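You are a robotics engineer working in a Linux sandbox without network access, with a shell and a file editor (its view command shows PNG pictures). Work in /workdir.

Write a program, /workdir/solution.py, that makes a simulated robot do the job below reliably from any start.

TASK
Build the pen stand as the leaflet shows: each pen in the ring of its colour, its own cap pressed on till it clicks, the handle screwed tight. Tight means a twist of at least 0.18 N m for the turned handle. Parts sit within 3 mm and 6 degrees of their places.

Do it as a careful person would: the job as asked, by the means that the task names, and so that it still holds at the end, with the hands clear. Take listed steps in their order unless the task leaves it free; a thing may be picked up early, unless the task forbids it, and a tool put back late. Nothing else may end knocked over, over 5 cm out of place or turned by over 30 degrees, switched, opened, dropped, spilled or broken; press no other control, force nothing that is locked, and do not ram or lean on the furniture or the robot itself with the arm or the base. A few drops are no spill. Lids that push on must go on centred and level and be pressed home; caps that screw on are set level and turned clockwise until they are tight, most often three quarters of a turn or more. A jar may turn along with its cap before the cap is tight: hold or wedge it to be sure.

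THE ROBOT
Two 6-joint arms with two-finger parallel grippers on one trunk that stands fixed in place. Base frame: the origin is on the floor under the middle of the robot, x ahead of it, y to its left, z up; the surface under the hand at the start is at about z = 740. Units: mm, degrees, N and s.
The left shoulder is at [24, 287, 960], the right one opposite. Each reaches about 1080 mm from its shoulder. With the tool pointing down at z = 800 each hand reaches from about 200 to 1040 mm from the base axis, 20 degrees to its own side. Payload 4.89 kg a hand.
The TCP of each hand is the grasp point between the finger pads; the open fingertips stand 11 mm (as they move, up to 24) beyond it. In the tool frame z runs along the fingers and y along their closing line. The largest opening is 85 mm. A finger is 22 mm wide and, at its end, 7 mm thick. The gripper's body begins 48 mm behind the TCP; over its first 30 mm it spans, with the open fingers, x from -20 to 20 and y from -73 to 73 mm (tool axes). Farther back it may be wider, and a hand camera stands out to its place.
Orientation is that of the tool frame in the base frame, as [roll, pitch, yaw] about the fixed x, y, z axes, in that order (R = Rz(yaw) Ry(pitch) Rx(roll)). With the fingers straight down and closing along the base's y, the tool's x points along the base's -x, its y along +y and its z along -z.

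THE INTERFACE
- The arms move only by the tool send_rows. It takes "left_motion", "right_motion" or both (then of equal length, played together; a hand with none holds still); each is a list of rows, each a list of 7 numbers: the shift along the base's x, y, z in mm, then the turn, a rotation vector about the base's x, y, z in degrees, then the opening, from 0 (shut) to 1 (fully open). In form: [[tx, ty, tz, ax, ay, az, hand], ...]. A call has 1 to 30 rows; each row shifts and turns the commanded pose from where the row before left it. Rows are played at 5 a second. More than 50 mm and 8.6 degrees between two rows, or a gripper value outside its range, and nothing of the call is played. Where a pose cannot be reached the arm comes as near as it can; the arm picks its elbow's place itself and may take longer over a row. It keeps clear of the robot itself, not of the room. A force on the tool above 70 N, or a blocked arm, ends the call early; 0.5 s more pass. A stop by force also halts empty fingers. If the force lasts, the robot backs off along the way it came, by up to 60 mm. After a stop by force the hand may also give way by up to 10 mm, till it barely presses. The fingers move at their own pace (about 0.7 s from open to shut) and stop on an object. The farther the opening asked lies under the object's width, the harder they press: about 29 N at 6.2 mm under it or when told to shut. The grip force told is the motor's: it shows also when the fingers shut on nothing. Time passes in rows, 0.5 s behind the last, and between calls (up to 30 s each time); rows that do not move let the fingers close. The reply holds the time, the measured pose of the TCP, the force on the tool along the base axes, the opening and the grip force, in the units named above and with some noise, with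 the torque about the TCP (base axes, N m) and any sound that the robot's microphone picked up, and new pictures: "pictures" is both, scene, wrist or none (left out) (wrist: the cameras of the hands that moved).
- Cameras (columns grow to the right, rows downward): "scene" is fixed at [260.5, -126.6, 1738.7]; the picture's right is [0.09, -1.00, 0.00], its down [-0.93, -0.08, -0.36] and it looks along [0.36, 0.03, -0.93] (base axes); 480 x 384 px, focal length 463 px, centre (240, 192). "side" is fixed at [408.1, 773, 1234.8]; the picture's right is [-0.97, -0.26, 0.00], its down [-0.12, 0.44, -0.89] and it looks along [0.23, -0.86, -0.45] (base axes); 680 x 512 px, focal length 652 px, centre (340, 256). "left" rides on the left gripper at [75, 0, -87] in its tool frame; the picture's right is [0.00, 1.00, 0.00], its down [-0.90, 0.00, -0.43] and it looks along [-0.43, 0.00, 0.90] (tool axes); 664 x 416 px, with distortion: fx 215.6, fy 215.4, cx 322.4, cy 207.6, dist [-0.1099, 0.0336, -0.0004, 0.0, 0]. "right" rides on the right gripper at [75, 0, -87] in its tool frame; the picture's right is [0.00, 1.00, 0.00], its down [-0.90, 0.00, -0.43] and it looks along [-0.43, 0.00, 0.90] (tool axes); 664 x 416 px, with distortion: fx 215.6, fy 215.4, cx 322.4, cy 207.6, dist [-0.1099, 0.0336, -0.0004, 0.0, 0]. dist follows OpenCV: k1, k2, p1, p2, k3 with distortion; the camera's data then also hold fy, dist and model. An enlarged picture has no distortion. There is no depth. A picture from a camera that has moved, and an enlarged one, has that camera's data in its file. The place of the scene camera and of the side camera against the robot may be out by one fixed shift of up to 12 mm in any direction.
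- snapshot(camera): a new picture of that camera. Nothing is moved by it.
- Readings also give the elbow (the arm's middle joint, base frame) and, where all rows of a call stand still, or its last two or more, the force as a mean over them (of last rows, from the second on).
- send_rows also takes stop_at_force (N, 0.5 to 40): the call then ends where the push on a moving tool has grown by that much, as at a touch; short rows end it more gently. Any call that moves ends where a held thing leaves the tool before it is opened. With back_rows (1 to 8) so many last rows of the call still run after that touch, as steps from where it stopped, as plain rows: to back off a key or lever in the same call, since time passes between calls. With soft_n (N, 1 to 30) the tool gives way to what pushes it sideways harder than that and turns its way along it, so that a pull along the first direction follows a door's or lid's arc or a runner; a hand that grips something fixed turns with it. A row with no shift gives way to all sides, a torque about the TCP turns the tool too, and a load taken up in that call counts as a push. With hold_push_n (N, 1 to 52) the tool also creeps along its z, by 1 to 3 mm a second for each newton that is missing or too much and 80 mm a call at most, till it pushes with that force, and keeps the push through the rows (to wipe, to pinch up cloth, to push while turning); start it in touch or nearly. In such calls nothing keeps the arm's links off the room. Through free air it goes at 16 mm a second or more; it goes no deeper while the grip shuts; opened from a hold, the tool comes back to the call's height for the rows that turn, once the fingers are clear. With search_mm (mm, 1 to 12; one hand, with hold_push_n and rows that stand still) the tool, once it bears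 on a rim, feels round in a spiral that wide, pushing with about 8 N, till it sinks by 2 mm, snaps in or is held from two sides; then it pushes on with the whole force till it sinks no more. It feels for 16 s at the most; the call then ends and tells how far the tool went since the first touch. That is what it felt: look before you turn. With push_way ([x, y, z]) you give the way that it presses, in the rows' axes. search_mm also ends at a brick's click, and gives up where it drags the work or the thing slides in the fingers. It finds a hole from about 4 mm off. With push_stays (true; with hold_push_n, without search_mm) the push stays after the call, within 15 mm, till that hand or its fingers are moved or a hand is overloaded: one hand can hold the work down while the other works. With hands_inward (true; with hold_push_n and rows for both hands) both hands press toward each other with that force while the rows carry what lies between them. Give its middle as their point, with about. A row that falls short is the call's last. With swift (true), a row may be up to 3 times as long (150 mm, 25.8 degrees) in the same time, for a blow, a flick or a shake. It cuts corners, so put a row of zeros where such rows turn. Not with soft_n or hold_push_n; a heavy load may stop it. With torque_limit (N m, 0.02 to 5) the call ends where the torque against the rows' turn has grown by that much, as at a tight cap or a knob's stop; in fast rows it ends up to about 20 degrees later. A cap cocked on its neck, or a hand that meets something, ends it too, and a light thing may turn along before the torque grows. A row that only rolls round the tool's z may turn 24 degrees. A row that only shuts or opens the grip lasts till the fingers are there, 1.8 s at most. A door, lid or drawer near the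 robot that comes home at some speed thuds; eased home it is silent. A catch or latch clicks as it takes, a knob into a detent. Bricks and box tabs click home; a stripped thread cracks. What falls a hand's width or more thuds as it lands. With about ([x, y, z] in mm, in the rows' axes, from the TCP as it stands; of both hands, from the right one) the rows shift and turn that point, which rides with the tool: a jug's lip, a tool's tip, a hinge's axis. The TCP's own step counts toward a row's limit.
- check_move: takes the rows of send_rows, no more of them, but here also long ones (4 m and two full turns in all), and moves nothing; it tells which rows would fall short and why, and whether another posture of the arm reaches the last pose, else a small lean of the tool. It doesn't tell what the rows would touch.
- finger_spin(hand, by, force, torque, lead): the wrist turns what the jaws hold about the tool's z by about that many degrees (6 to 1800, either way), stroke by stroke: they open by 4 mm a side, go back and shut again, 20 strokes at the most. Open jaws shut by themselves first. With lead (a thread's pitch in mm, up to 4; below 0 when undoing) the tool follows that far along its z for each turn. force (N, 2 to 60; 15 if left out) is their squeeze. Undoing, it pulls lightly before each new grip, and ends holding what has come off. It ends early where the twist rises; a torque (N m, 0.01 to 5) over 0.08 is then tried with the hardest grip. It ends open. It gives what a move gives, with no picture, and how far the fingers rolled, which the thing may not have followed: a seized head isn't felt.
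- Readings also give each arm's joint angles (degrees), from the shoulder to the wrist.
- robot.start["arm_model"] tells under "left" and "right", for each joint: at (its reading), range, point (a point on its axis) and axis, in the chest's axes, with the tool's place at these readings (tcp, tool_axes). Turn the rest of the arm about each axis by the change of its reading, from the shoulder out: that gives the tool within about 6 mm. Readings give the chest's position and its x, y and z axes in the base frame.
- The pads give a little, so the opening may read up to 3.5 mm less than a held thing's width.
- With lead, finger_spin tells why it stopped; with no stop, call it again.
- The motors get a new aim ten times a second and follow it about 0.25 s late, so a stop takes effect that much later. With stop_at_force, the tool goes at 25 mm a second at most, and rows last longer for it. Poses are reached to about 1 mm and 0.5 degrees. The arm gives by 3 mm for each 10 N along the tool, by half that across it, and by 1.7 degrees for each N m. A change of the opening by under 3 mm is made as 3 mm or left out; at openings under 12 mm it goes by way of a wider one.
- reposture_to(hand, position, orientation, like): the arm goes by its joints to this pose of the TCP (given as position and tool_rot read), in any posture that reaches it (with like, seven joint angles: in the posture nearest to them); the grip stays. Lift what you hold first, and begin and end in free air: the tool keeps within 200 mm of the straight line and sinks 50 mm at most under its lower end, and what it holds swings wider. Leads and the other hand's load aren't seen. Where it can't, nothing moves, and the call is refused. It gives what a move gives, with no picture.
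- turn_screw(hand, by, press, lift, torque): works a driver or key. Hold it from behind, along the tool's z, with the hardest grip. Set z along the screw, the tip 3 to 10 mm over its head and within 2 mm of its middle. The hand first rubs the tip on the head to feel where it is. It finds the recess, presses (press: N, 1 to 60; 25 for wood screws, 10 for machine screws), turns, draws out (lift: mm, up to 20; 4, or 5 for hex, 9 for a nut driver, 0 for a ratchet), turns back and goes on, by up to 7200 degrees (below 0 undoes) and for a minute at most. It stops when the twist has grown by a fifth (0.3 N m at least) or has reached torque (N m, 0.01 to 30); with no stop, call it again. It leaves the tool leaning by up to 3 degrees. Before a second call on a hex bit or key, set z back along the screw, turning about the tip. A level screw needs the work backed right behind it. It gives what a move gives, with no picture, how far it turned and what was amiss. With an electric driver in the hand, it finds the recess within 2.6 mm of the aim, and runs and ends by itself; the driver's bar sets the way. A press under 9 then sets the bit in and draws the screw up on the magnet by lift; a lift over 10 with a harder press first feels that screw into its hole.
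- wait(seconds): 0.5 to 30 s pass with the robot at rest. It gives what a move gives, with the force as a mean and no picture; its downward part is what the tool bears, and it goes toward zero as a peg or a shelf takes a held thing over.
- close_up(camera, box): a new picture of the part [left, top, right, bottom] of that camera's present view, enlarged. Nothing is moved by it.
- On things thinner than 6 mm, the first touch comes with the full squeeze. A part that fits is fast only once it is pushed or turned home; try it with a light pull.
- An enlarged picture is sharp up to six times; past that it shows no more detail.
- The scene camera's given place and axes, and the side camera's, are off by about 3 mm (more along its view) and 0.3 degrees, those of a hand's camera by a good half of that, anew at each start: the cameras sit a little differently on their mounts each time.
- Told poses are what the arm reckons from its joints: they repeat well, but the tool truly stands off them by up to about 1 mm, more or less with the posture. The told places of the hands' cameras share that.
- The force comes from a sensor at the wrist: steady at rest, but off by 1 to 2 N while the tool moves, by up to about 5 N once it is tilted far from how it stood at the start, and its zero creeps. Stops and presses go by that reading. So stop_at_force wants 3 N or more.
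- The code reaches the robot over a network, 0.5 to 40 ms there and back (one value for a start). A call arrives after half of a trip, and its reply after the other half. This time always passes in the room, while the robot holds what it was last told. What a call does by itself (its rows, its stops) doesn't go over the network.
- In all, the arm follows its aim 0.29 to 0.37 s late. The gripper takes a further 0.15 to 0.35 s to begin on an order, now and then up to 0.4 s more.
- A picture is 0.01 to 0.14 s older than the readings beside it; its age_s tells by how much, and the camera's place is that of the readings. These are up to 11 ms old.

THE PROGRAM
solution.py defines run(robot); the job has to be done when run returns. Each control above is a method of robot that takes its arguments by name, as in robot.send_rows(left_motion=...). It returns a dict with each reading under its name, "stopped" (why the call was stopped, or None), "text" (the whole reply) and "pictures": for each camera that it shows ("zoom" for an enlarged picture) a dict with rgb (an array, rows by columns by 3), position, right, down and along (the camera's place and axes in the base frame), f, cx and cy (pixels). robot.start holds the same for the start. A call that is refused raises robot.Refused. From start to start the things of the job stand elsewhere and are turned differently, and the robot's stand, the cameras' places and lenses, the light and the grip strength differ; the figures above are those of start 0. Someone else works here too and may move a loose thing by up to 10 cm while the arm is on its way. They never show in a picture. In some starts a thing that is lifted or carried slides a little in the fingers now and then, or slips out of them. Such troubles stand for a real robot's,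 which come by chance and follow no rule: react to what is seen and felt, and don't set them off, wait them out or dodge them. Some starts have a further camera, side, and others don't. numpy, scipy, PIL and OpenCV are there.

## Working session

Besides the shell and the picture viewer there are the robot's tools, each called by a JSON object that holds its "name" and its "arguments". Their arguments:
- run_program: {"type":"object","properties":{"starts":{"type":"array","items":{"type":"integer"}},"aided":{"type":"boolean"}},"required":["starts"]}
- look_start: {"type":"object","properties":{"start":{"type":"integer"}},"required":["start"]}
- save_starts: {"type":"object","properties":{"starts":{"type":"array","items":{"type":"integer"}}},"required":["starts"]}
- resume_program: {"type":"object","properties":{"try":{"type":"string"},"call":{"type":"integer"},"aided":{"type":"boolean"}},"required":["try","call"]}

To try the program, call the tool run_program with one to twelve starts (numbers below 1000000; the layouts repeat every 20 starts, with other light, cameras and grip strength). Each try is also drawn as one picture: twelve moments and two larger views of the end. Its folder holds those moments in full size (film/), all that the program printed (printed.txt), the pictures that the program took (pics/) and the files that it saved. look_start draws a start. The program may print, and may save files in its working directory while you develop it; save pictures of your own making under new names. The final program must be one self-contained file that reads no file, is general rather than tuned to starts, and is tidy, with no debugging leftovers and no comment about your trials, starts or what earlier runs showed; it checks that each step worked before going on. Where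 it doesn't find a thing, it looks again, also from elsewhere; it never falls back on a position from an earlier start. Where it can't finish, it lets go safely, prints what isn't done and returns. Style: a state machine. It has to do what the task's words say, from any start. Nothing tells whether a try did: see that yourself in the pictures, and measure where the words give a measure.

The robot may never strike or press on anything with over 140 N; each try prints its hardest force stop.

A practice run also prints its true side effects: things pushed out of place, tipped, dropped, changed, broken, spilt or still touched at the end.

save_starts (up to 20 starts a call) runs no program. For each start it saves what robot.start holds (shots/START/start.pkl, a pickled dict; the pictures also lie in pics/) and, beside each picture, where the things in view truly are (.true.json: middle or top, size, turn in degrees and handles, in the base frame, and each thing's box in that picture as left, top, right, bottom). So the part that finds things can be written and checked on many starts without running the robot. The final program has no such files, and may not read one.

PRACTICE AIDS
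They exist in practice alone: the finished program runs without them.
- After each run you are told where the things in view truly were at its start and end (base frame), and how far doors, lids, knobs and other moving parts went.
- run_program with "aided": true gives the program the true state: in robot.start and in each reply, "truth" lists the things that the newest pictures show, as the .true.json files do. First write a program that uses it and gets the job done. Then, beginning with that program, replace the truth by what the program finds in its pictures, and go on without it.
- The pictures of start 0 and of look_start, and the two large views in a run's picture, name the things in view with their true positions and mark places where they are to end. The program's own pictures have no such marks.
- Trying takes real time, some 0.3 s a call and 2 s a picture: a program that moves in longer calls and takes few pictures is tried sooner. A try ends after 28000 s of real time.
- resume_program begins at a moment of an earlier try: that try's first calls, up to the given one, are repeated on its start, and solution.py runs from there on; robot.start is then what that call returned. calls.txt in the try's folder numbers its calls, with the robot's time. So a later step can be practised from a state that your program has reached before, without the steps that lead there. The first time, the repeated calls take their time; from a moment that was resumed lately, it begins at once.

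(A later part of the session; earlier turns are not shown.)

View /workdir/v/a.png

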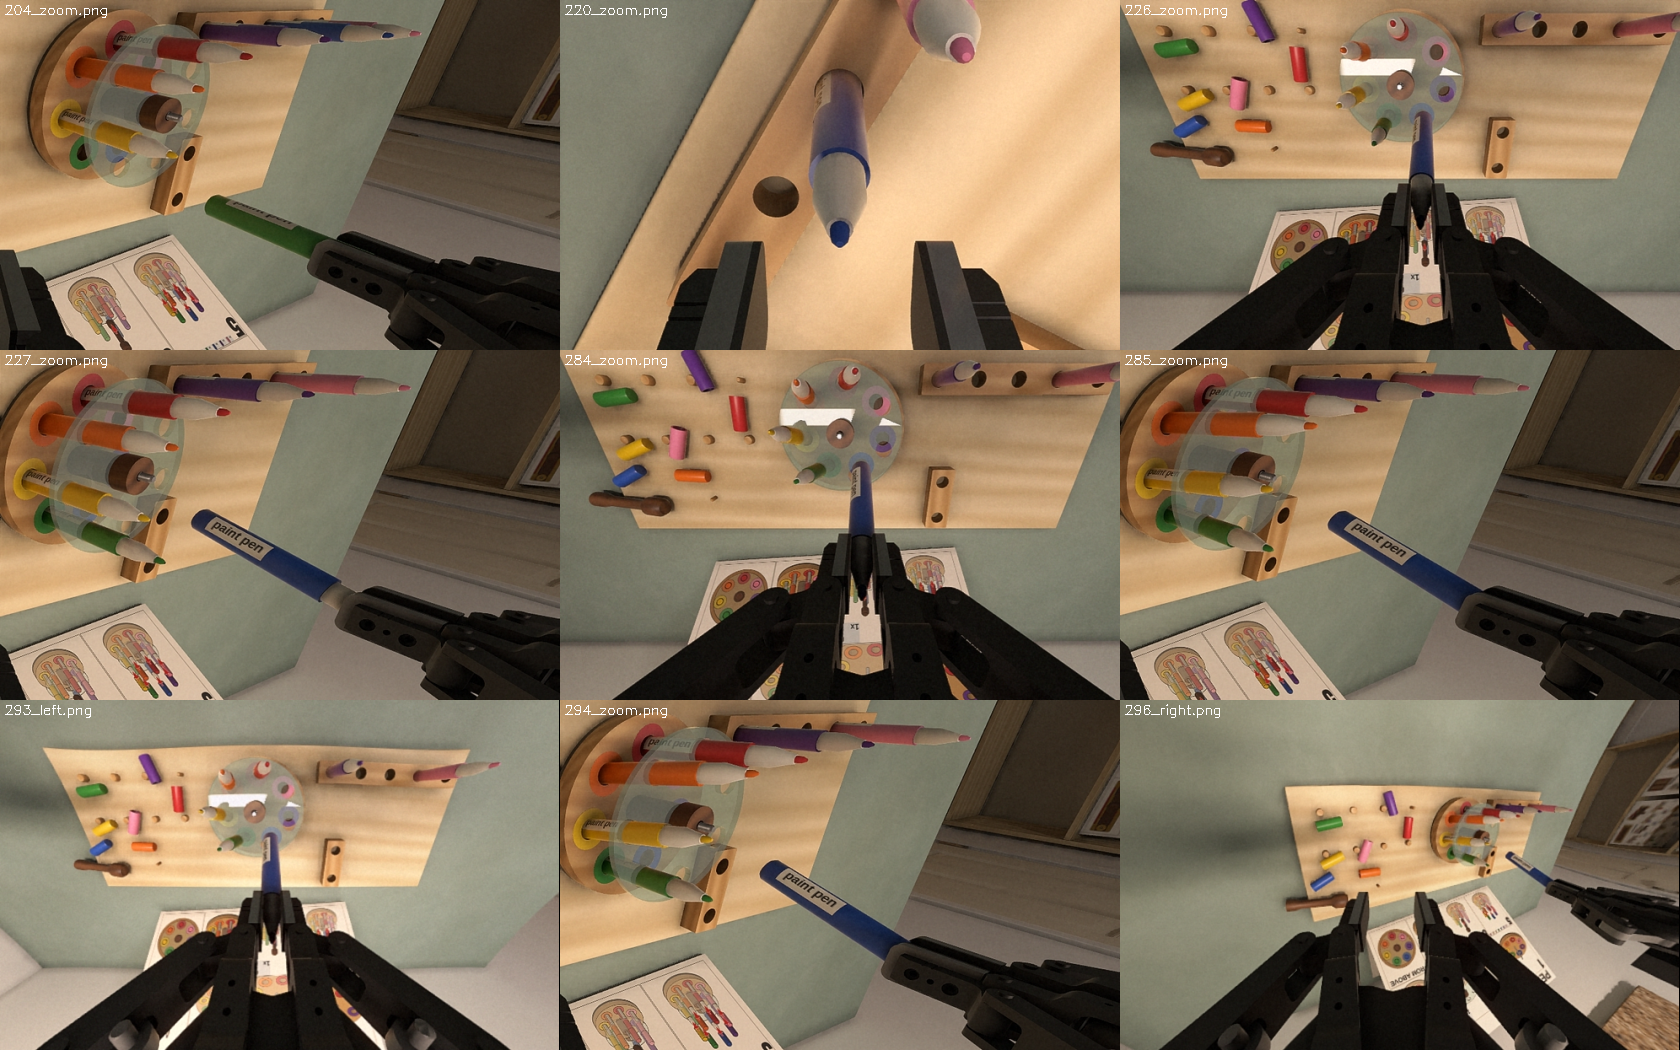

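```bash
cd /workdir; wc -l src/*.py; ls runs | tail -15; cat src/70_job.py | sed -n 1,420p
```

```text
   119 src/10_head.py
   116 src/20_camera.py
    54 src/25_colour.py
    42 src/28_hand.py
   218 src/30_arm.py
   125 src/40_stand.py
   428 src/45_part.py
   457 src/50_scene.py
   373 src/60_plan.py
   534 src/70_job.py
  2466 total
030_start44
030_start50
030_start58
031_start205
031_start206
031_start207
031_start208
031_start209
031_start211
031_start212
031_start213
031_start214
031_start215
031_start217
031_start219


# ------------------------------------------------------------------ the job

class Job:
    """The state machine. Each state is a method that gives the next one, or None at the end."""

    TRIES_A_PART = 6
    TRIES_IN_ALL = 20
    SHIFTS_A_PART = 3

    def __init__(self, robot):
        self.rig = Rig(robot)
        self.scene = None
        self.planner = None
        self.part = None        # the part that is being dealt with
        self.arm = None         # the arm that deals with it
        self.grasp = None
        self.push = None
        self.shifting = False   # whether the part is only being moved out of the way
        self.crowded = True     # whether parts may still have to be moved out of the way
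        self.doubted = False    # whether a last look has failed to show the part
        self.troubles = collections.Counter()
        self.shifts = collections.Counter()

    def run(self):
        state = self.find_base
        while state is not None:
            try:
                state = state()
            except Trouble as trouble:
                print(f"{state.__name__}: {trouble}")
                self.troubles[self.part] += 1
                worn_out = (self.troubles[self.part] >= self.TRIES_A_PART
                            or self.troubles.total() >= self.TRIES_IN_ALL)
                state = self.give_up if worn_out else self.recover

    # Moves and looks that the states share.

    def travel(self, arm, pose, detour=True):
        """Goes to a pose by a safe way, if need be by way of the parking place."""
        turns = self.planner.route(arm, pose)
        if turns and length((turns[-1][0] - pose[0])[:2]) < 1:
            self.rig.move(arm, *turns)
            self.rig.move(arm, pose, step=5, stop_at_force=10)
        elif turns is not None:
            self.rig.move(arm, *turns, pose)
        elif detour:
            self.travel(arm, self.planner.park_pose(arm), False)
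            self.travel(arm, pose, False)
        else:
            raise Trouble(f"the {arm.name} arm has no way to {np.rint(pose[0])}")

    def draw_back(self, arm, distance):
        """Draws the hand back along its fingers, or else upwards, or else towards the robot."""
        poses = [backed(arm.pose, distance), raised(arm.pose, distance)]
        poses += [(place - X * distance / 2, axes) for place, axes in poses]
        pose = next(filter(arm.reaches, poses), None)
        if pose is not None:
            self.rig.move(arm, pose, step=15)

    def parked(self, arm):
        place, axes = self.planner.park_pose(arm)
        return length(arm.place - place) < 8 and length(turn_of(arm.axes @ axes.T)) < 4

    def park(self, arm):
        if not self.parked(arm):
            self.travel(arm, self.planner.park_pose(arm))

    def use(self, arm):
        """Makes way for an arm."""
        self.arm = arm
        self.park(self.rig.other(arm))

    def look_with_both(self, points):
        """Close views from both hands; neither shows the other's fingers."""
        views = []
        for arm in (self.arm, self.rig.other(self.arm)):
            other = self.rig.other(arm)
            views.append(self.rig.close_up(arm, points))
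            views[-1].leave_out_hand(*other.pose, other.width)
        return views

    def look_at_stand(self, *parts):
        """Views of the stand and of parts over it. The base is measured anew in them."""
        scene = self.scene
        for _ in range(2):
            views = self.look_with_both(np.vstack([scene.base.corners(),
                                                   *(part.bounds(14) for part in parts),
                                                   *(part.bounds(4) for part in scene.done)]))
            if scene.track_base(views, list(parts)) or scene.stand_shows(views):
                return views
            scene.seek_base([self.rig.picture(arm) for arm in self.rig.arms])
        raise Trouble("the stand is not seen in its place")

    def looks(self, part, border):
        """Gathers close views of a part from other sides. Yields all so far, from two on."""
        self.arm.opening, views = 1.0, []
        for pose in self.planner.look_poses(self.arm, part):
            if len(views) < 4 and self.planner.route(self.arm, pose) is not None:
                self.travel(self.arm, pose)
                views.append(self.rig.close_up(self.arm, part.bounds(border)))
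                if len(views) > 1:
                    yield views

    def measure_load(self, views):
        """Corrects what is known of how the part sits in the fingers."""
        arm, best = self.arm, None
        guess = arm.held()
        for slid in (0, 8, -8, 16):
            start = guess.at(guess.centre + arm.axes[:, 2] * slid, guess.axis)
            found = start.fitted(views, (5, 0.5, 5), (1, 8), arm.axes, self.scene.done)
            if found.quality() > (best.quality() + 0.05 if best else 0.35):
                best = found
        if best is not None:
            arm.take(best)

    def check_grip(self, arm, width):
        if abs(arm.width - width + 0.5) > 3.5:
            raise Trouble(f"the fingers span {arm.width:.1f} mm, not the {self.part}")

    def unload(self, arm):
        """Notes that the part no longer rides with the hand."""
        if arm.load is not None:
            self.part.take_pose(arm.held())
            self.part.held, arm.load = False, None

    def let_go(self, arm, slack=6.0):
        """Opens the fingers and draws them back from what they held."""
        self.unload(arm)
        self.rig.grip(arm, arm.width + 2 * slack)
        self.draw_back(arm, 38)

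    # The states.

    def find_base(self):
        """Seeks the coloured rings, if need be from other places."""
        for place in (None, (520, 230), (700, 230), (600, 420)):
            for arm in self.rig.arms if place else ():
                self.rig.move(arm, (np.array([place[0], place[1] * arm.side, 1080.0]), downward()))
            overview = self.rig.call("snapshot", camera="scene")["pictures"]["scene"]
            views = [*map(self.rig.picture, self.rig.arms), View(overview, Eye())]
            score, centre, phase = max((spot_base(view, TABLE_HEIGHT - TABLE_LEVEL)
                                        for view in views), key=lambda found: found[0])
            if score > RINGS_SCORE:
                self.scene = Scene(Base(centre, phase))
                self.planner = Planner(self.rig, self.scene)
                return self.calibrate
        raise Trouble("the base is nowhere to be seen")

    def calibrate(self):
        """Each hand looks at the rings from several sides, which corrects its camera."""
        rough, bases = self.scene.base, []
        for arm in self.rig.arms:
            self.use(arm)
            arm.eye, views = Eye(), []
            for yaw, lean, distance in ((-80, (0, 0), 160), (0, (0, 25), 180), (80, (0, 0), 250),
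                                        (80, (0, 0), 160), (0, (-25, 0), 180), (0, (25, 0), 180)):
                axes = turn([-arm.side * lean[0], -lean[1], 0]) @ downward(yaw * arm.side)
                pose = backed((rough.centre, axes), distance)
                if arm.reaches(pose):
                    self.travel(arm, pose)
                    views.append(self.rig.close_up(arm, rough.corners()))
            if len(views) < 3:
                raise Trouble(f"the {arm.name} hand cannot get over the base")
            _, centre, phase = spot_base(views[0], rough.centre[2])
            phase = rough.phase + wrap(phase - rough.phase, RING_STEP)
            base = Base(centre, phase).fitted(views, calibrate=True)
            if base is None:
                raise Trouble("the rings of the base cannot be made out")
            colours = np.median([base.ring_colours(view) for view in views], axis=0)
            self.scene.ring_names, arm.eye.gains = name_rings(colours)
            bases.append(base)
        self.scene.base = Base(np.mean([b.centre for b in bases], axis=0), bases[0].phase)
        for arm, base in zip(self.rig.arms, bases):
            arm.eye.offset = self.scene.base.centre - base.centre
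        return self.survey

    def sweep(self, spots):
        """Whole pictures from both hands, from spots (x, y, yaw) given about the base."""
        views = []
        for arm in (self.arm, self.rig.other(self.arm)):
            self.use(arm)
            arm.opening = 1.0
            for x, y, yaw in spots:
                place = self.scene.base.centre + [x, y * arm.side, 170]
                pose = self.planner.cleared(arm, (place, downward(yaw * arm.side)))
                if self.planner.route(arm, pose) is not None:
                    self.travel(arm, pose)
                    views.append(self.rig.picture(arm))
            self.park(arm)
            views.append(self.rig.picture(arm))
        return views

    def survey(self):
        """Finds the tray, the leaflet and every part that is not yet in its place."""
        scene, views = self.scene, []
        self.park(self.arm)
        self.look_at_stand()
        for spots in (((-150, 190, -90), (90, 190, -90), (60, 140, 0), (60, 320, 0)),
                      ((-110, 400, 0), (-120, 60, 0), (90, 40, 0), (90, 400, -90))):
            views += self.sweep(spots)
            missed = scene.update(views)
            for arm in self.rig.arms:
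                arm.walls = scene.walls()
            if not missed:
                break
        for part in scene.loose():
            if part in scene.seated and scene.sits_at_home(part):
                scene.build_in(part)
        self.crowded = True
        return self.choose

    def choose(self):
        """Takes the next part in the leaflet's order, unless one has to be shifted first."""
        scene, planner = self.scene, self.planner
        due = scene.due()
        if not due:
            return self.final_check
        due.sort(key=lambda p: (self.worry(p), p is not self.part))
        self.part, self.shifting, self.doubted = due[0], False, False
        due = [p for p in due if p.centre is not None]
        if not due:
            raise Trouble(f"the {self.part} is nowhere to be seen")
        if self.crowded and due[0].shape not in (CAP, HANDLE):
            hemmed = [p for p in planner.hemmed_in() if self.shifts[p] < self.SHIFTS_A_PART]
            self.crowded = bool(hemmed)
            if self.choose_to_shift(hemmed, 1.5 * EASY):
                return self.inspect
        costs = {}
        for part in due:
            costs[part] = planner.grasp_cost(part, scene.others()) + self.worry(part)
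            if costs[part] < EASY:
                break
        self.part = min(costs, key=costs.get)
        if costs[self.part] >= EASY + self.worry(self.part):
            near = [p for p in scene.others(*scene.done)
                    if self.shifts[p] < self.SHIFTS_A_PART and not p.standing()
                    and any(p is q or length(p.centre - q.centre) < 90 for q in due)]
            self.choose_to_shift(near, costs[self.part] - 2)
        return self.inspect

    def worry(self, part):
        """What counts against a part that has given trouble more than once."""
        return 2 * max(self.troubles[part] - 1, 0)

    def choose_to_shift(self, parts, limit):
        costs = {part: self.planner.shift_cost(part) for part in parts}
        if costs and min(costs.values()) < limit:
            self.part, self.shifting = min(costs, key=costs.get), True
        return self.shifting

    def inspect(self):
        """Looks closely at the part and its neighbours."""
        scene, part = self.scene, self.part
        left, right = self.rig.arms
        self.use(left if part.centre[1] > scene.base.centre[1] else right)
        seen = False
        for views in self.looks(part, {DISC: 62, PEN: 40}.get(part.shape, 30)):
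            seen = scene.study(part, views)
            if seen and part.orient(views):
                break
        if not seen:
            part.misses.append(part.centre)
            raise Trouble(f"the {part} is not where it was seen")
        return self.plan

    def plan(self):
        """Takes the easiest of a grip to fit the part, a grip to shift it, and a push."""
        part, planner, others = self.part, self.planner, self.scene.others(self.part)
        least, state = np.inf, None
        for shifting in (self.shifting, True)[self.shifting:]:
            grasp = planner.best_grasp(part, others, shifting, self.arm) if least >= HARD else None
            if grasp and grasp.cost < least - 2:
                self.grasp, self.shifting, least, state = grasp, shifting, grasp.cost, self.pick
        if least >= HARD and self.shifts[part] < 2 * self.SHIFTS_A_PART:
            self.push = planner.best_push(part, self.arm)
            if self.push and self.push.cost < least:
                state = self.nudge
        if state is None:
            part.bumps.clear()
            raise Trouble(f"the fingers have no room at the {part}")
        return state

    def nudge(self):
        """Pushes the part along with the shut fingers."""
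        arm, part, (place, axes) = self.arm, self.part, self.push.start
        arm.opening = 0.0
        self.shifts[part] += 1
        self.travel(arm, (place + UP * 30, axes))
        if self.rig.feel(arm, (place, axes)) and arm.place[2] > place[2] + 3:
            part.bumps.extend(arm.place + fingertips(0) @ arm.axes.T)
            raise Trouble(f"the fingers met something behind the {part}")
        self.rig.feel(arm, (arm.place + self.push.shift + UP, axes))
        way = unit(self.push.shift)
        part.centre, part.bumps = part.centre + way * max((arm.place - place) @ way - 4, 0), []
        self.rig.move(arm, (arm.place - way * 3, axes), (arm.place - way * 3 + UP * 35, axes))
        return self.choose

    def pick(self):
        """Has a last look, feels its way down, grips and lifts."""
        arm, part, grasp = self.arm, self.part, self.grasp
        arm.opening, self.rig.clicked = grasp.opening / FULL_WIDTH, False
        self.travel(arm, backed(grasp.pose, grasp.lead()))
        view = self.rig.close_up(arm, part.bounds(15))
        shift = self.scene.shift_of(grasp.part, view)
        if shift is None and not self.doubted:
            self.doubted = True
            return self.inspect
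        shift = np.zeros(3) if shift is None else shift
        place, axes = grasp.pose[0] + shift, grasp.pose[1]
        if self.rig.feel(arm, (place, axes)):
            if (place - arm.place) @ axes[:, 2] > 3.5:
                part.bumps.extend(arm.place + fingertips(arm.width) @ arm.axes.T)
                raise Trouble(f"the fingers met something on their way to the {part}")
            self.rig.move(arm, backed(arm.pose, 1.5))
        self.rig.grip(arm, 0)
        self.check_grip(arm, grasp.width)
        arm.take(grasp.part.moved(shift, np.eye(3)), between_pads=True)
        part.held, part.bumps = True, []
        if part.shape in (CAP, HANDLE) and self.scene.sits_at_home(part):
            return self.press if part.shape is CAP else self.screw
        way = -part.axis if part.standing() else UP
        self.rig.move(arm, (arm.place + way * 32, arm.axes), step=12)
        self.check_grip(arm, grasp.width)
        return self.set_aside if self.shifting else self.onward()

    def onward(self):
        """The state that takes the load on towards its place."""
        return self.insert if self.arm.load.axis[2] > 0.85 else self.hand_over

    def set_aside(self):
        """Sets the part down on a free spot."""
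        arm = self.arm
        pose = self.planner.free_pose(arm, self.part)
        self.travel(arm, raised(pose, 16))
        self.rig.feel(arm, raised(pose, -5), 4)
        self.let_go(arm)
        self.shifts[self.part] += 1
        return self.choose

    def hand_over(self):
        """Passes a part that was lying to the other hand, which takes it by its top end."""
        giver, part = self.arm, self.part
        taker = self.rig.other(giver)
        self.travel(giver, self.planner.giving_pose(giver))
        taker.opening = (part.shape.width + 18) / FULL_WIDTH
        self.travel(taker, backed(self.planner.taking_pose(giver), 65))
        views = self.look_with_both(giver.held().bounds(16))
        self.measure_load(views)
        hollow = giver.held().hollowness(views, -1) if part.shape is CAP else None
        if hollow is not None and hollow > HOLLOW:
            giver.load, self.shifting = giver.load.reversed(), True
            raise Trouble(f"the {part} is the wrong way round")
        pose = self.planner.taking_pose(giver)
        self.rig.move(taker, backed(pose, part.shape.grip - part.shape.top + 8))
        if self.rig.feel(taker, pose, step=4):
            raise Trouble(f"the fingers met the {part} too early")
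        self.rig.grip(taker, 0)
        self.check_grip(taker, part.shape.width)
        taker.take(giver.held(), between_pads=True)
        giver.load, self.arm = None, taker
        self.rig.grip(giver, giver.width + 16)
        self.rig.move(giver, backed(giver.pose, 60), step=20)
        self.park(giver)
        self.check_grip(taker, part.shape.width)
        return self.insert

    def insert(self):
        """Holds the part over its place, measures both, and lowers it until it is seated."""
        arm, part, planner = self.arm, self.part, self.planner
        shape = part.shape
        yaw = planner.seat_yaw(arm, part)
        tallest = max([ROD_TOP] + [p.shape.seat - p.shape.top for p in self.scene.done])
        hover = tallest + planner.MARGIN + 2 - (shape.seat - shape.foot)
        for _ in range(3):
            self.travel(arm, raised(planner.seat_pose(arm, part, 0), hover))
            before = arm.held()
            self.measure_load(self.look_at_stand(before))
            if angle(before.axis, arm.held().axis) < 5:
                break
        self.check_grip(arm, shape.width)
        seat = planner.seat_pose(arm, part, yaw)
        entry = shape.entry + 7 - (shape.seat - shape.foot)
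        self.rig.move(arm, raised(seat, hover))
        self.rig.move(arm, raised(seat, entry), step=20)
        self.lower(seat, 8.0 if shape is HANDLE else 6.0)
        return {DISC: self.turn_disc, CAP: self.press, HANDLE: self.screw}.get(shape, self.release)

    def lower(self, seat, near):
        """Lowers the load to its seat. Where it is blocked, it is tried a little to each side."""
        arm, shape = self.arm, self.part.shape
        offsets = [np.zeros(3), *(1.7 * heading(np.arange(0, 360, 60))),
                   *(3.6 * heading(np.arange(0, 360, 40)))]
        tried, least, offset = 0, np.inf, offsets[0]
        while True:
            touched = self.rig.feel(arm, (seat[0] + offset - UP * 10, seat[1]), 6)
            self.check_grip(arm, shape.width)
            if not touched:
                raise Trouble(f"the {self.part} finds no seat")
            height = arm.place[2] - seat[0][2]
            if height < near:
                return
            tried = 0 if height < least - 5 and offset.any() else tried + 1
            least = min(least, height)
            guided = shape is PEN and height < DISC_TOP
            if tried >= (7 if guided else len(offsets)):
                if height < 9.5:
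                    return
                raise Trouble(f"the {self.part} is blocked {height:.0f} mm above its seat")
            offset = offsets[tried]
            self.rig.move(arm, raised(arm.pose, 3))
            self.rig.move(arm, (seat[0] + offset + UP * (height + 6), seat[1]))

    def turn_disc(self):
        """Turns the seated disc until its holes are over the rings."""
        arm = self.arm
        for _ in range(3):
            views = self.look_at_stand(arm.held())
            mark, clarity = self.scene.home(self.part).hole_mark(views)
```

```bash
cd /workdir; sed -n 420,540p src/70_job.py; cat src/10_head.py src/30_arm.py
```

```text
            mark, clarity = self.scene.home(self.part).hole_mark(views)
            spin = wrap(self.scene.base.phase - bearing(mark), RING_STEP)
            if clarity < 3 or abs(spin) < 1:
                break
            pose = arm.place, turn(UP * spin) @ arm.axes
            self.rig.move(arm, raised(arm.pose, 3), raised(pose, 3))
            self.rig.feel(arm, raised(pose, -2), 6)
        return self.release

    def press(self):
        """Presses the cap until it clicks: in the fingers, and then if need be with their tips."""
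        arm = self.arm
        for force in (17, 21):
            if not self.rig.clicked:
                self.rig.play(arm, arm.still(6), hold_push_n=force)
        if not self.rig.clicked:
            self.let_go(arm)
            self.rig.grip(arm, 0)
            top = self.scene.home(self.part).station(CAP.top)
            self.rig.feel(arm, backed((top, arm.axes), tip_reach(0) - 3), 4)
            self.rig.play(arm, arm.still(8), hold_push_n=35)
        if not self.rig.clicked:
            print(f"the {self.part} was pressed with 35 N, but no click was heard")
        return self.release

    def screw(self):
        """Starts the thread under a light push, then turns the handle until it is tight."""
        arm = self.arm
        self.rig.play(arm, arm.still(4), hold_push_n=8)
        room = min(165 - arm.read("joint angles")[6], 150)
        self.rig.play(arm, [arm.row(spin=-10 * UP)] * max(int(room / 10), 1),
                      hold_push_n=8, torque_limit=0.15)
        self.unload(arm)
        for _ in range(5):
            reply = self.rig.call("finger_spin", hand=arm.name, by=1800, force=20,
                                  torque=0.24, lead=1)
            arm.opening = arm.width / FULL_WIDTH
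            if "rose to the torque" in reply["text"]:
                return self.release
        raise Trouble("the handle does not get tight")

    def release(self):
        """Leaves the part in the stand."""
        self.unload(self.arm)
        self.scene.build_in(self.part)
        self.let_go(self.arm, 5)
        return self.verify

    def verify(self):
        """Looks whether the part has stayed in its place."""
        self.rig.move(self.arm, raised(self.arm.pose, 50))
        if not self.seen_in_place(self.part, self.look_at_stand()):
            self.scene.done.remove(self.part)
            raise Trouble(f"the {self.part} is not seen in its place")
        print(f"the {self.part} is in its place")
        return self.choose

    def seen_in_place(self, part, views):
        """Whether these views, or else closer ones, show a part at its place."""
        return any(self.scene.in_place(part, some)
                   for some in itertools.chain([views], self.looks(part, 45)))

    def final_check(self):
        """Has a last look at the top parts, which hold all the others, and clears the hands."""
        self.use(self.arm)
        self.park(self.arm)
        views = self.look_at_stand()
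        *_, caps, (handle,) = self.scene.steps
        if self.scene.in_place(handle, views):
            unseen = [cap for cap in caps if not self.seen_in_place(cap, views)]
        else:
            unseen = [handle]
        self.park(self.arm)
        print(f"fitted, but not seen at the end: {', '.join(map(str, unseen))}" if unseen
              else "the pen stand is built")

    def free_hands(self):
        """Notes a load that was lost, and draws back and parks the empty hands."""
        for arm in self.rig.arms:
            if arm.load is not None and self.rig.grip(arm, 0) < 5:
                self.unload(arm)
                self.part.centre = None
        for arm in self.rig.arms:
            if arm.load is None and not self.parked(arm):
                self.rig.grip(arm, max(arm.width + 6, arm.opening * FULL_WIDTH))
                self.draw_back(arm, 45)
                self.park(arm)

    def recover(self):
        """After a trouble, tries again with what is still held or has all looked for anew."""
        if self.scene is None or not self.scene.ring_names:
            return self.find_base
        self.free_hands()
        if self.arm.load is None:
            return self.survey
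        self.draw_back(self.arm, 110)
        if self.shifting or self.troubles[self.part] % 3 == 0:
            return self.set_aside
        return self.onward()

    def give_up(self):
        """Sets down what is held, clears the hands and tells what is left."""
        if self.scene is None:
            print("not done: all of the job")
            return
        with contextlib.suppress(Trouble):
            self.free_hands()
            if self.arm.load is not None:
                self.set_aside()
                self.park(self.arm)
        print("not done:", ", ".join(map(str, self.scene.loose())) or "the last check")


def run(robot):
    Job(robot).run()
"""Builds the pen stand: sleeve, clear disc, seven pens, their caps and the handle.

The job is a state machine (class Job). Everything is found with the cameras: the
rings of the base calibrate both hand cameras, and the parts are fitted as solids of
revolution to their outlines. Parts that lie are passed from one hand to the other,
which leaves them along the fingers, ready to be set down from above.
Units are mm, degrees, N and N m.
"""
import collections
import contextlib
import copy
import functools
import itertools

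import cv2
import numpy as np
from scipy.optimize import least_squares, linear_sum_assignment

X, Y, UP = np.eye(3)

# The kit. Levels count from the top face of the base.
BASE_RADIUS = 73.0
RING_CIRCLE = 50.0
RING_RADIUS = 17.0
RING_STEP = 360.0 / 7
ROD_TOP = 72.0
DISC_TOP = 44.0
NIB_TOP = 109.0
TRAY_LEVEL = -25.0
TABLE_LEVEL = -36.0
TABLE_HEIGHT = 740.0
TABLE_HALF = (402.0, 670.0)
WORK_HALF = (345.0, 600.0)  # how far from the base parts are looked for

# The tray that the kit comes on, about its own middle: pegs (x, y, radius, height),
# racks (x, y, half depth, half width, height) and the sockets in them.
TRAY_HALF = (125.0, 340.0)
TRAY_PEGS = ([(-15, y, 5.7, 10) for y in (-130, -185, -240, -295)]
             + [(-85, y, 5.7, 10) for y in (-185, -240, -295)]
             + [(-85, -125, 2.7, 13), (70, -200, 2.7, 13)])
TRAY_RACKS = [(-85, 206, 17.5, 112, 23), (67.5, 135, 46, 17.5, 23)]
TRAY_SOCKETS = [(-85, 112 + 47 * n) for n in range(5)] + [(40, 135), (95, 135)]
LEAFLET_WIDTH = 420.0
LEAFLET_HEIGHT = 275.0
LEAFLET_LEAN = 26.0

FULL_WIDTH = 85.0
WRIST_ROOM = 80.0  # how far the middles of the wrist's joints keep from a wall


class Trouble(Exception):
    """A step did not work out; it may be tried again."""


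# ------------------------------------------------------------------ geometry

def unit(v):
    v = np.asarray(v, float)
    return v / np.maximum(np.linalg.norm(v, axis=-1, keepdims=True), 1e-12)


def length(v):
    return float(np.linalg.norm(v))


def turn(vector):
    """The rotation matrix of a rotation vector in degrees."""
    return cv2.Rodrigues(np.radians(np.asarray(vector, float)))[0]


def turn_of(matrix):
    """The rotation vector of a matrix, in degrees."""
    return np.degrees(cv2.Rodrigues(np.ascontiguousarray(matrix, float))[0].ravel())


def angle(a, b):
    return float(np.degrees(np.arctan2(length(np.cross(a, b)), np.dot(a, b))))


def align(a, b):
    """The rotation vector that takes direction a to direction b the shortest way."""
    return unit(np.cross(a, b)) * angle(a, b)


def wrap(value, period=360.0):
    return (value + period / 2) % period - period / 2


def heading(degrees):
    """Level unit vectors with these bearings."""
    a = np.radians(degrees)
    return np.stack([np.cos(a), np.sin(a), 0 * a], -1)


def bearing(v):
    return float(np.degrees(np.arctan2(v[1], v[0])))


def frame(z, x):
    """Axes with the given z, and with x as near to the given one as can be."""
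    z = unit(z)
    x = unit(np.asarray(x, float) - z * np.dot(x, z))
    return np.column_stack([x, np.cross(z, x), z])


def across(axis):
    """Two unit vectors square to an axis."""
    axes = frame(axis, UP if abs(axis[2]) < 0.8 else X)
    return axes[:, 0], axes[:, 1]


def downward(yaw=0.0):
    """Fingers straight down; at yaw 0 the camera is on the robot's side."""
    return turn(UP * yaw) @ np.diag([-1.0, 1.0, -1.0])


def lean_and_yaw(axes):
    lean = align(-UP, axes[:, 2])
    return lean, bearing(-turn(-lean) @ axes[:, 0])


# ------------------------------------------------------------------ the robot

class Arm:
    """One arm: its readings, its kinematics and the rows that take it to a pose."""

    JOINTS = (0, 1, 3, 4, 5, 6)

    def __init__(self, name, readings):
        self.name = name
        self.side = 1.0 if name == "left" else -1.0
        self.readings = readings
        self.eye = Eye()
        self.lens = None  # the camera's last whole picture
        self.seat = None  # the camera's told pose in the tool's axes
        self.model = {k: np.array(v, float) for k, v in readings["arm_model"][name].items()}
        self.opening = float(np.clip(self.width / FULL_WIDTH, 0, 1))
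        self.load = None  # the part that it holds, in the tool's axes
        self.walls = []   # for each, a point on it and the direction into it

    def read(self, what):
        return np.array(self.readings[f"{self.name}_{what}"], float)

    @property
    def place(self):
        return self.read("position") + self.eye.offset

    @property
    def axes(self):
        roll, pitch, yaw = self.read("tool_rot")
        return turn(UP * yaw) @ turn(Y * pitch) @ turn(X * roll)

    @property
    def width(self):
        return float(self.read("grip_width"))

    @property
    def pose(self):
        return self.place, self.axes

    def take(self, part, between_pads=False):
        """Notes that the hand holds a part which is at this pose, or was as the pads shut on it."""
        self.load = part.moved(-self.place @ self.axes, self.axes.T)
        self.load.held = True
        if between_pads:
            self.load.centre[1] = 0
            endways = abs(self.load.axis[1]) > 0.5
            self.load.axis = unit(self.load.axis * ([0, 1, 0] if endways else [1, 0, 1]))

    def held(self):
        return self.load.moved(*self.pose)

    def body(self):
        """Points of the hand and its load, in the tool's axes."""
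        if self.load is not None:
            return np.vstack([hand_points(self.width), self.load.skin(23)])
        return np.vstack([hand_points(self.width), hand_points(self.opening * FULL_WIDTH)])

    def view(self, picture):
        view = View(picture, self.eye)
        view.leave_out_hand(*self.pose, self.width)
        return view

    def forward(self, joints):
        """The tool's pose at these joint angles, its derivatives, and the wrist's joints."""
        model, axes, shift, lines = self.model, np.eye(3), np.zeros(3), []
        for j in self.JOINTS:
            axis, point = axes @ model["axis"][j], axes @ model["point"][j] + shift
            step = turn(axis * (joints[j] - model["at"][j]))
            axes, shift = step @ axes, step @ (shift - point) + point
            lines.append((axis, point))
        tcp = axes @ model["tcp"] + shift
        axis, point = np.array(lines).transpose(1, 0, 2)
        slopes = np.vstack([np.cross(axis, tcp - point).T, axis.T])
        chest = self.readings["chest position"]
        return tcp + chest, axes @ model["tool_axes"].T, slopes, point[3:] + chest

    def room(self, wrist):
        """How far the wrist's joints are from the nearest wall."""
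        return min((np.min((point - wrist) @ way) for point, way in self.walls), default=np.inf)

    def follow(self, joints, poses):
        """The joint angles after passing through the poses, or None if one is out of reach."""
        joints, active = joints.copy(), list(self.JOINTS)
        low, high = (self.model["range"][active] + [3, -3]).T
        low[2] += 6
        least = min(WRIST_ROOM, self.room(self.forward(joints)[3]) - 2)
        for place, axes in poses:
            for _ in range(8):
                now, now_axes, slopes, wrist = self.forward(joints)
                error = np.append(place - now, np.radians(turn_of(axes @ now_axes.T)))
                if length(error[:3]) < 1 and length(error[3:]) < 0.01:
                    break
                step = np.degrees(np.linalg.lstsq(slopes, error, rcond=None)[0])
                joints[active] += step * min(1.0, 20 / (np.abs(step).max() + 1e-9))
            else:
                return None
            if np.any((joints[active] < low) | (joints[active] > high)) or self.room(wrist) < least:
                return None
        return joints

    def way(self, start, goal, joints, step):
        """Poses on a straight line, turning the way round that the wrist allows."""
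        (lean, yaw), (goal_lean, goal_yaw) = lean_and_yaw(start[1]), lean_and_yaw(goal[1])
        short = wrap(goal_yaw - yaw)
        for spin in (short, short - np.copysign(360, short)):
            count = int(np.ceil(max(1, length(goal[0] - start[0]) / step,
                                    (length(goal_lean - lean) + abs(spin)) / 8)))
            poses = [(start[0] + (goal[0] - start[0]) * t,
                      turn(lean + (goal_lean - lean) * t) @ downward(yaw + spin * t))
                     for t in np.arange(1, count + 1) / count]
            reached = self.follow(joints, poses)
            if reached is not None:
                return poses, reached
        raise Trouble(f"the {self.name} arm cannot reach {np.rint(goal[0])}")

    def reaches(self, *stops):
        try:
            self.rows(stops)
        except Trouble:
            return False
        return True

    def rows(self, stops, step=45.0):
        """Rows that lead through the poses, with a pause at each corner."""
        pose, joints, rows = self.pose, self.read("joint angles"), []
        for stop in stops:
            poses, joints = self.way(pose, stop, joints, step)
            rows += self.still(2 if rows else 0)
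            for following in poses:
                rows.append(self.row(following[0] - pose[0], turn_of(following[1] @ pose[1].T)))
                pose = following
        return rows

    def row(self, shift=(0, 0, 0), spin=(0, 0, 0)):
        return [*map(float, shift), *map(float, spin), self.opening]

    def still(self, count):
        return [self.row()] * count


class Rig:
    """The robot's controls, with the newest readings."""

    def __init__(self, robot):
        self.robot = robot
        self.readings = dict(robot.start)
        self.clicked = False  # set when a click is heard
        self.arms = [Arm(name, self.readings) for name in ("left", "right")]

    def other(self, arm):
        return self.arms[1 - self.arms.index(arm)]

    def call(self, control, **arguments):
        try:
            reply = getattr(self.robot, control)(**arguments)
        except self.robot.Refused as refusal:
            raise Trouble(f"{control} was refused: {refusal}") from refusal
        self.readings.update({k: v for k, v in reply.items() if k != "pictures"})
        self.clicked |= "heard: snap" in reply["text"]
        return reply

    def play(self, arm, rows, **options):
        """Plays rows until they end or are stopped. Gives the last reply."""
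        for first in range(0, len(rows), 30):
            motion = {f"{arm.name}_motion": rows[first:first + 30]}
            reply = self.call("send_rows", **motion, **options)
            if reply["stopped"]:
                break
        return reply

    def move(self, arm, *stops, step=45.0, **options):
        """Moves through free air, and makes up for what the hand falls short."""
        place, axes = stops[-1]
        for tolerance in (3.0, 8.0):
            reply = self.play(arm, arm.rows(stops, step) + arm.still(1), **options)
            if reply["stopped"]:
                raise Trouble(f"the {arm.name} arm was stopped: {reply['stopped']}")
            if max(length(arm.place - place), 2 * length(turn_of(arm.axes @ axes.T))) < tolerance:
                return
            stops = stops[-1:]
        raise Trouble(f"the {arm.name} hand did not get to {np.rint(place)}")

    def feel(self, arm, pose, force=5.0, step=2.5):
        """Moves slowly to a pose. Tells whether a touch ended the move."""
        return bool(self.play(arm, arm.rows([pose], step), stop_at_force=force)["stopped"])

    def grip(self, arm, width):
        """Drives the fingers to a width and gives the width that they came to."""
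        arm.opening = float(np.clip(width / FULL_WIDTH, 0, 1))
        self.play(arm, arm.still(2))
        return arm.width

    def picture(self, arm):
        """The whole view of a hand's camera."""
        arm.lens = self.call("snapshot", camera=arm.name)["pictures"][arm.name]
        place, axes = arm.read("position"), arm.axes
        told = frame(arm.lens["along"], arm.lens["right"])
        arm.seat = (arm.lens["position"] - place) @ axes, axes.T @ told
        return arm.view(arm.lens)

    def close_up(self, arm, points):
        """An enlarged picture from a hand's camera that holds these points."""
        if arm.lens is None:
            self.picture(arm)
        right, _, along = (arm.axes @ arm.seat[1]).T
        place = arm.read("position") + arm.axes @ arm.seat[0]
        lens = View(dict(arm.lens, position=place, right=right, along=along), arm.eye)
        pixels = np.clip(lens.project(points), 0, lens.size)
        low, high = pixels.min(0), pixels.max(0)
        share = np.max((high - low) / lens.size)
        if share > 0.75:
            return self.picture(arm)
        half = lens.size * max(share, 1 / 5) / 2
        middle = np.clip((low + high) / 2, half, lens.size - half)
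        box = [int(round(v)) for v in (*(middle - half), *(middle + half))]
        return arm.view(self.call("close_up", camera=arm.name, box=box)["pictures"]["zoom"])
```

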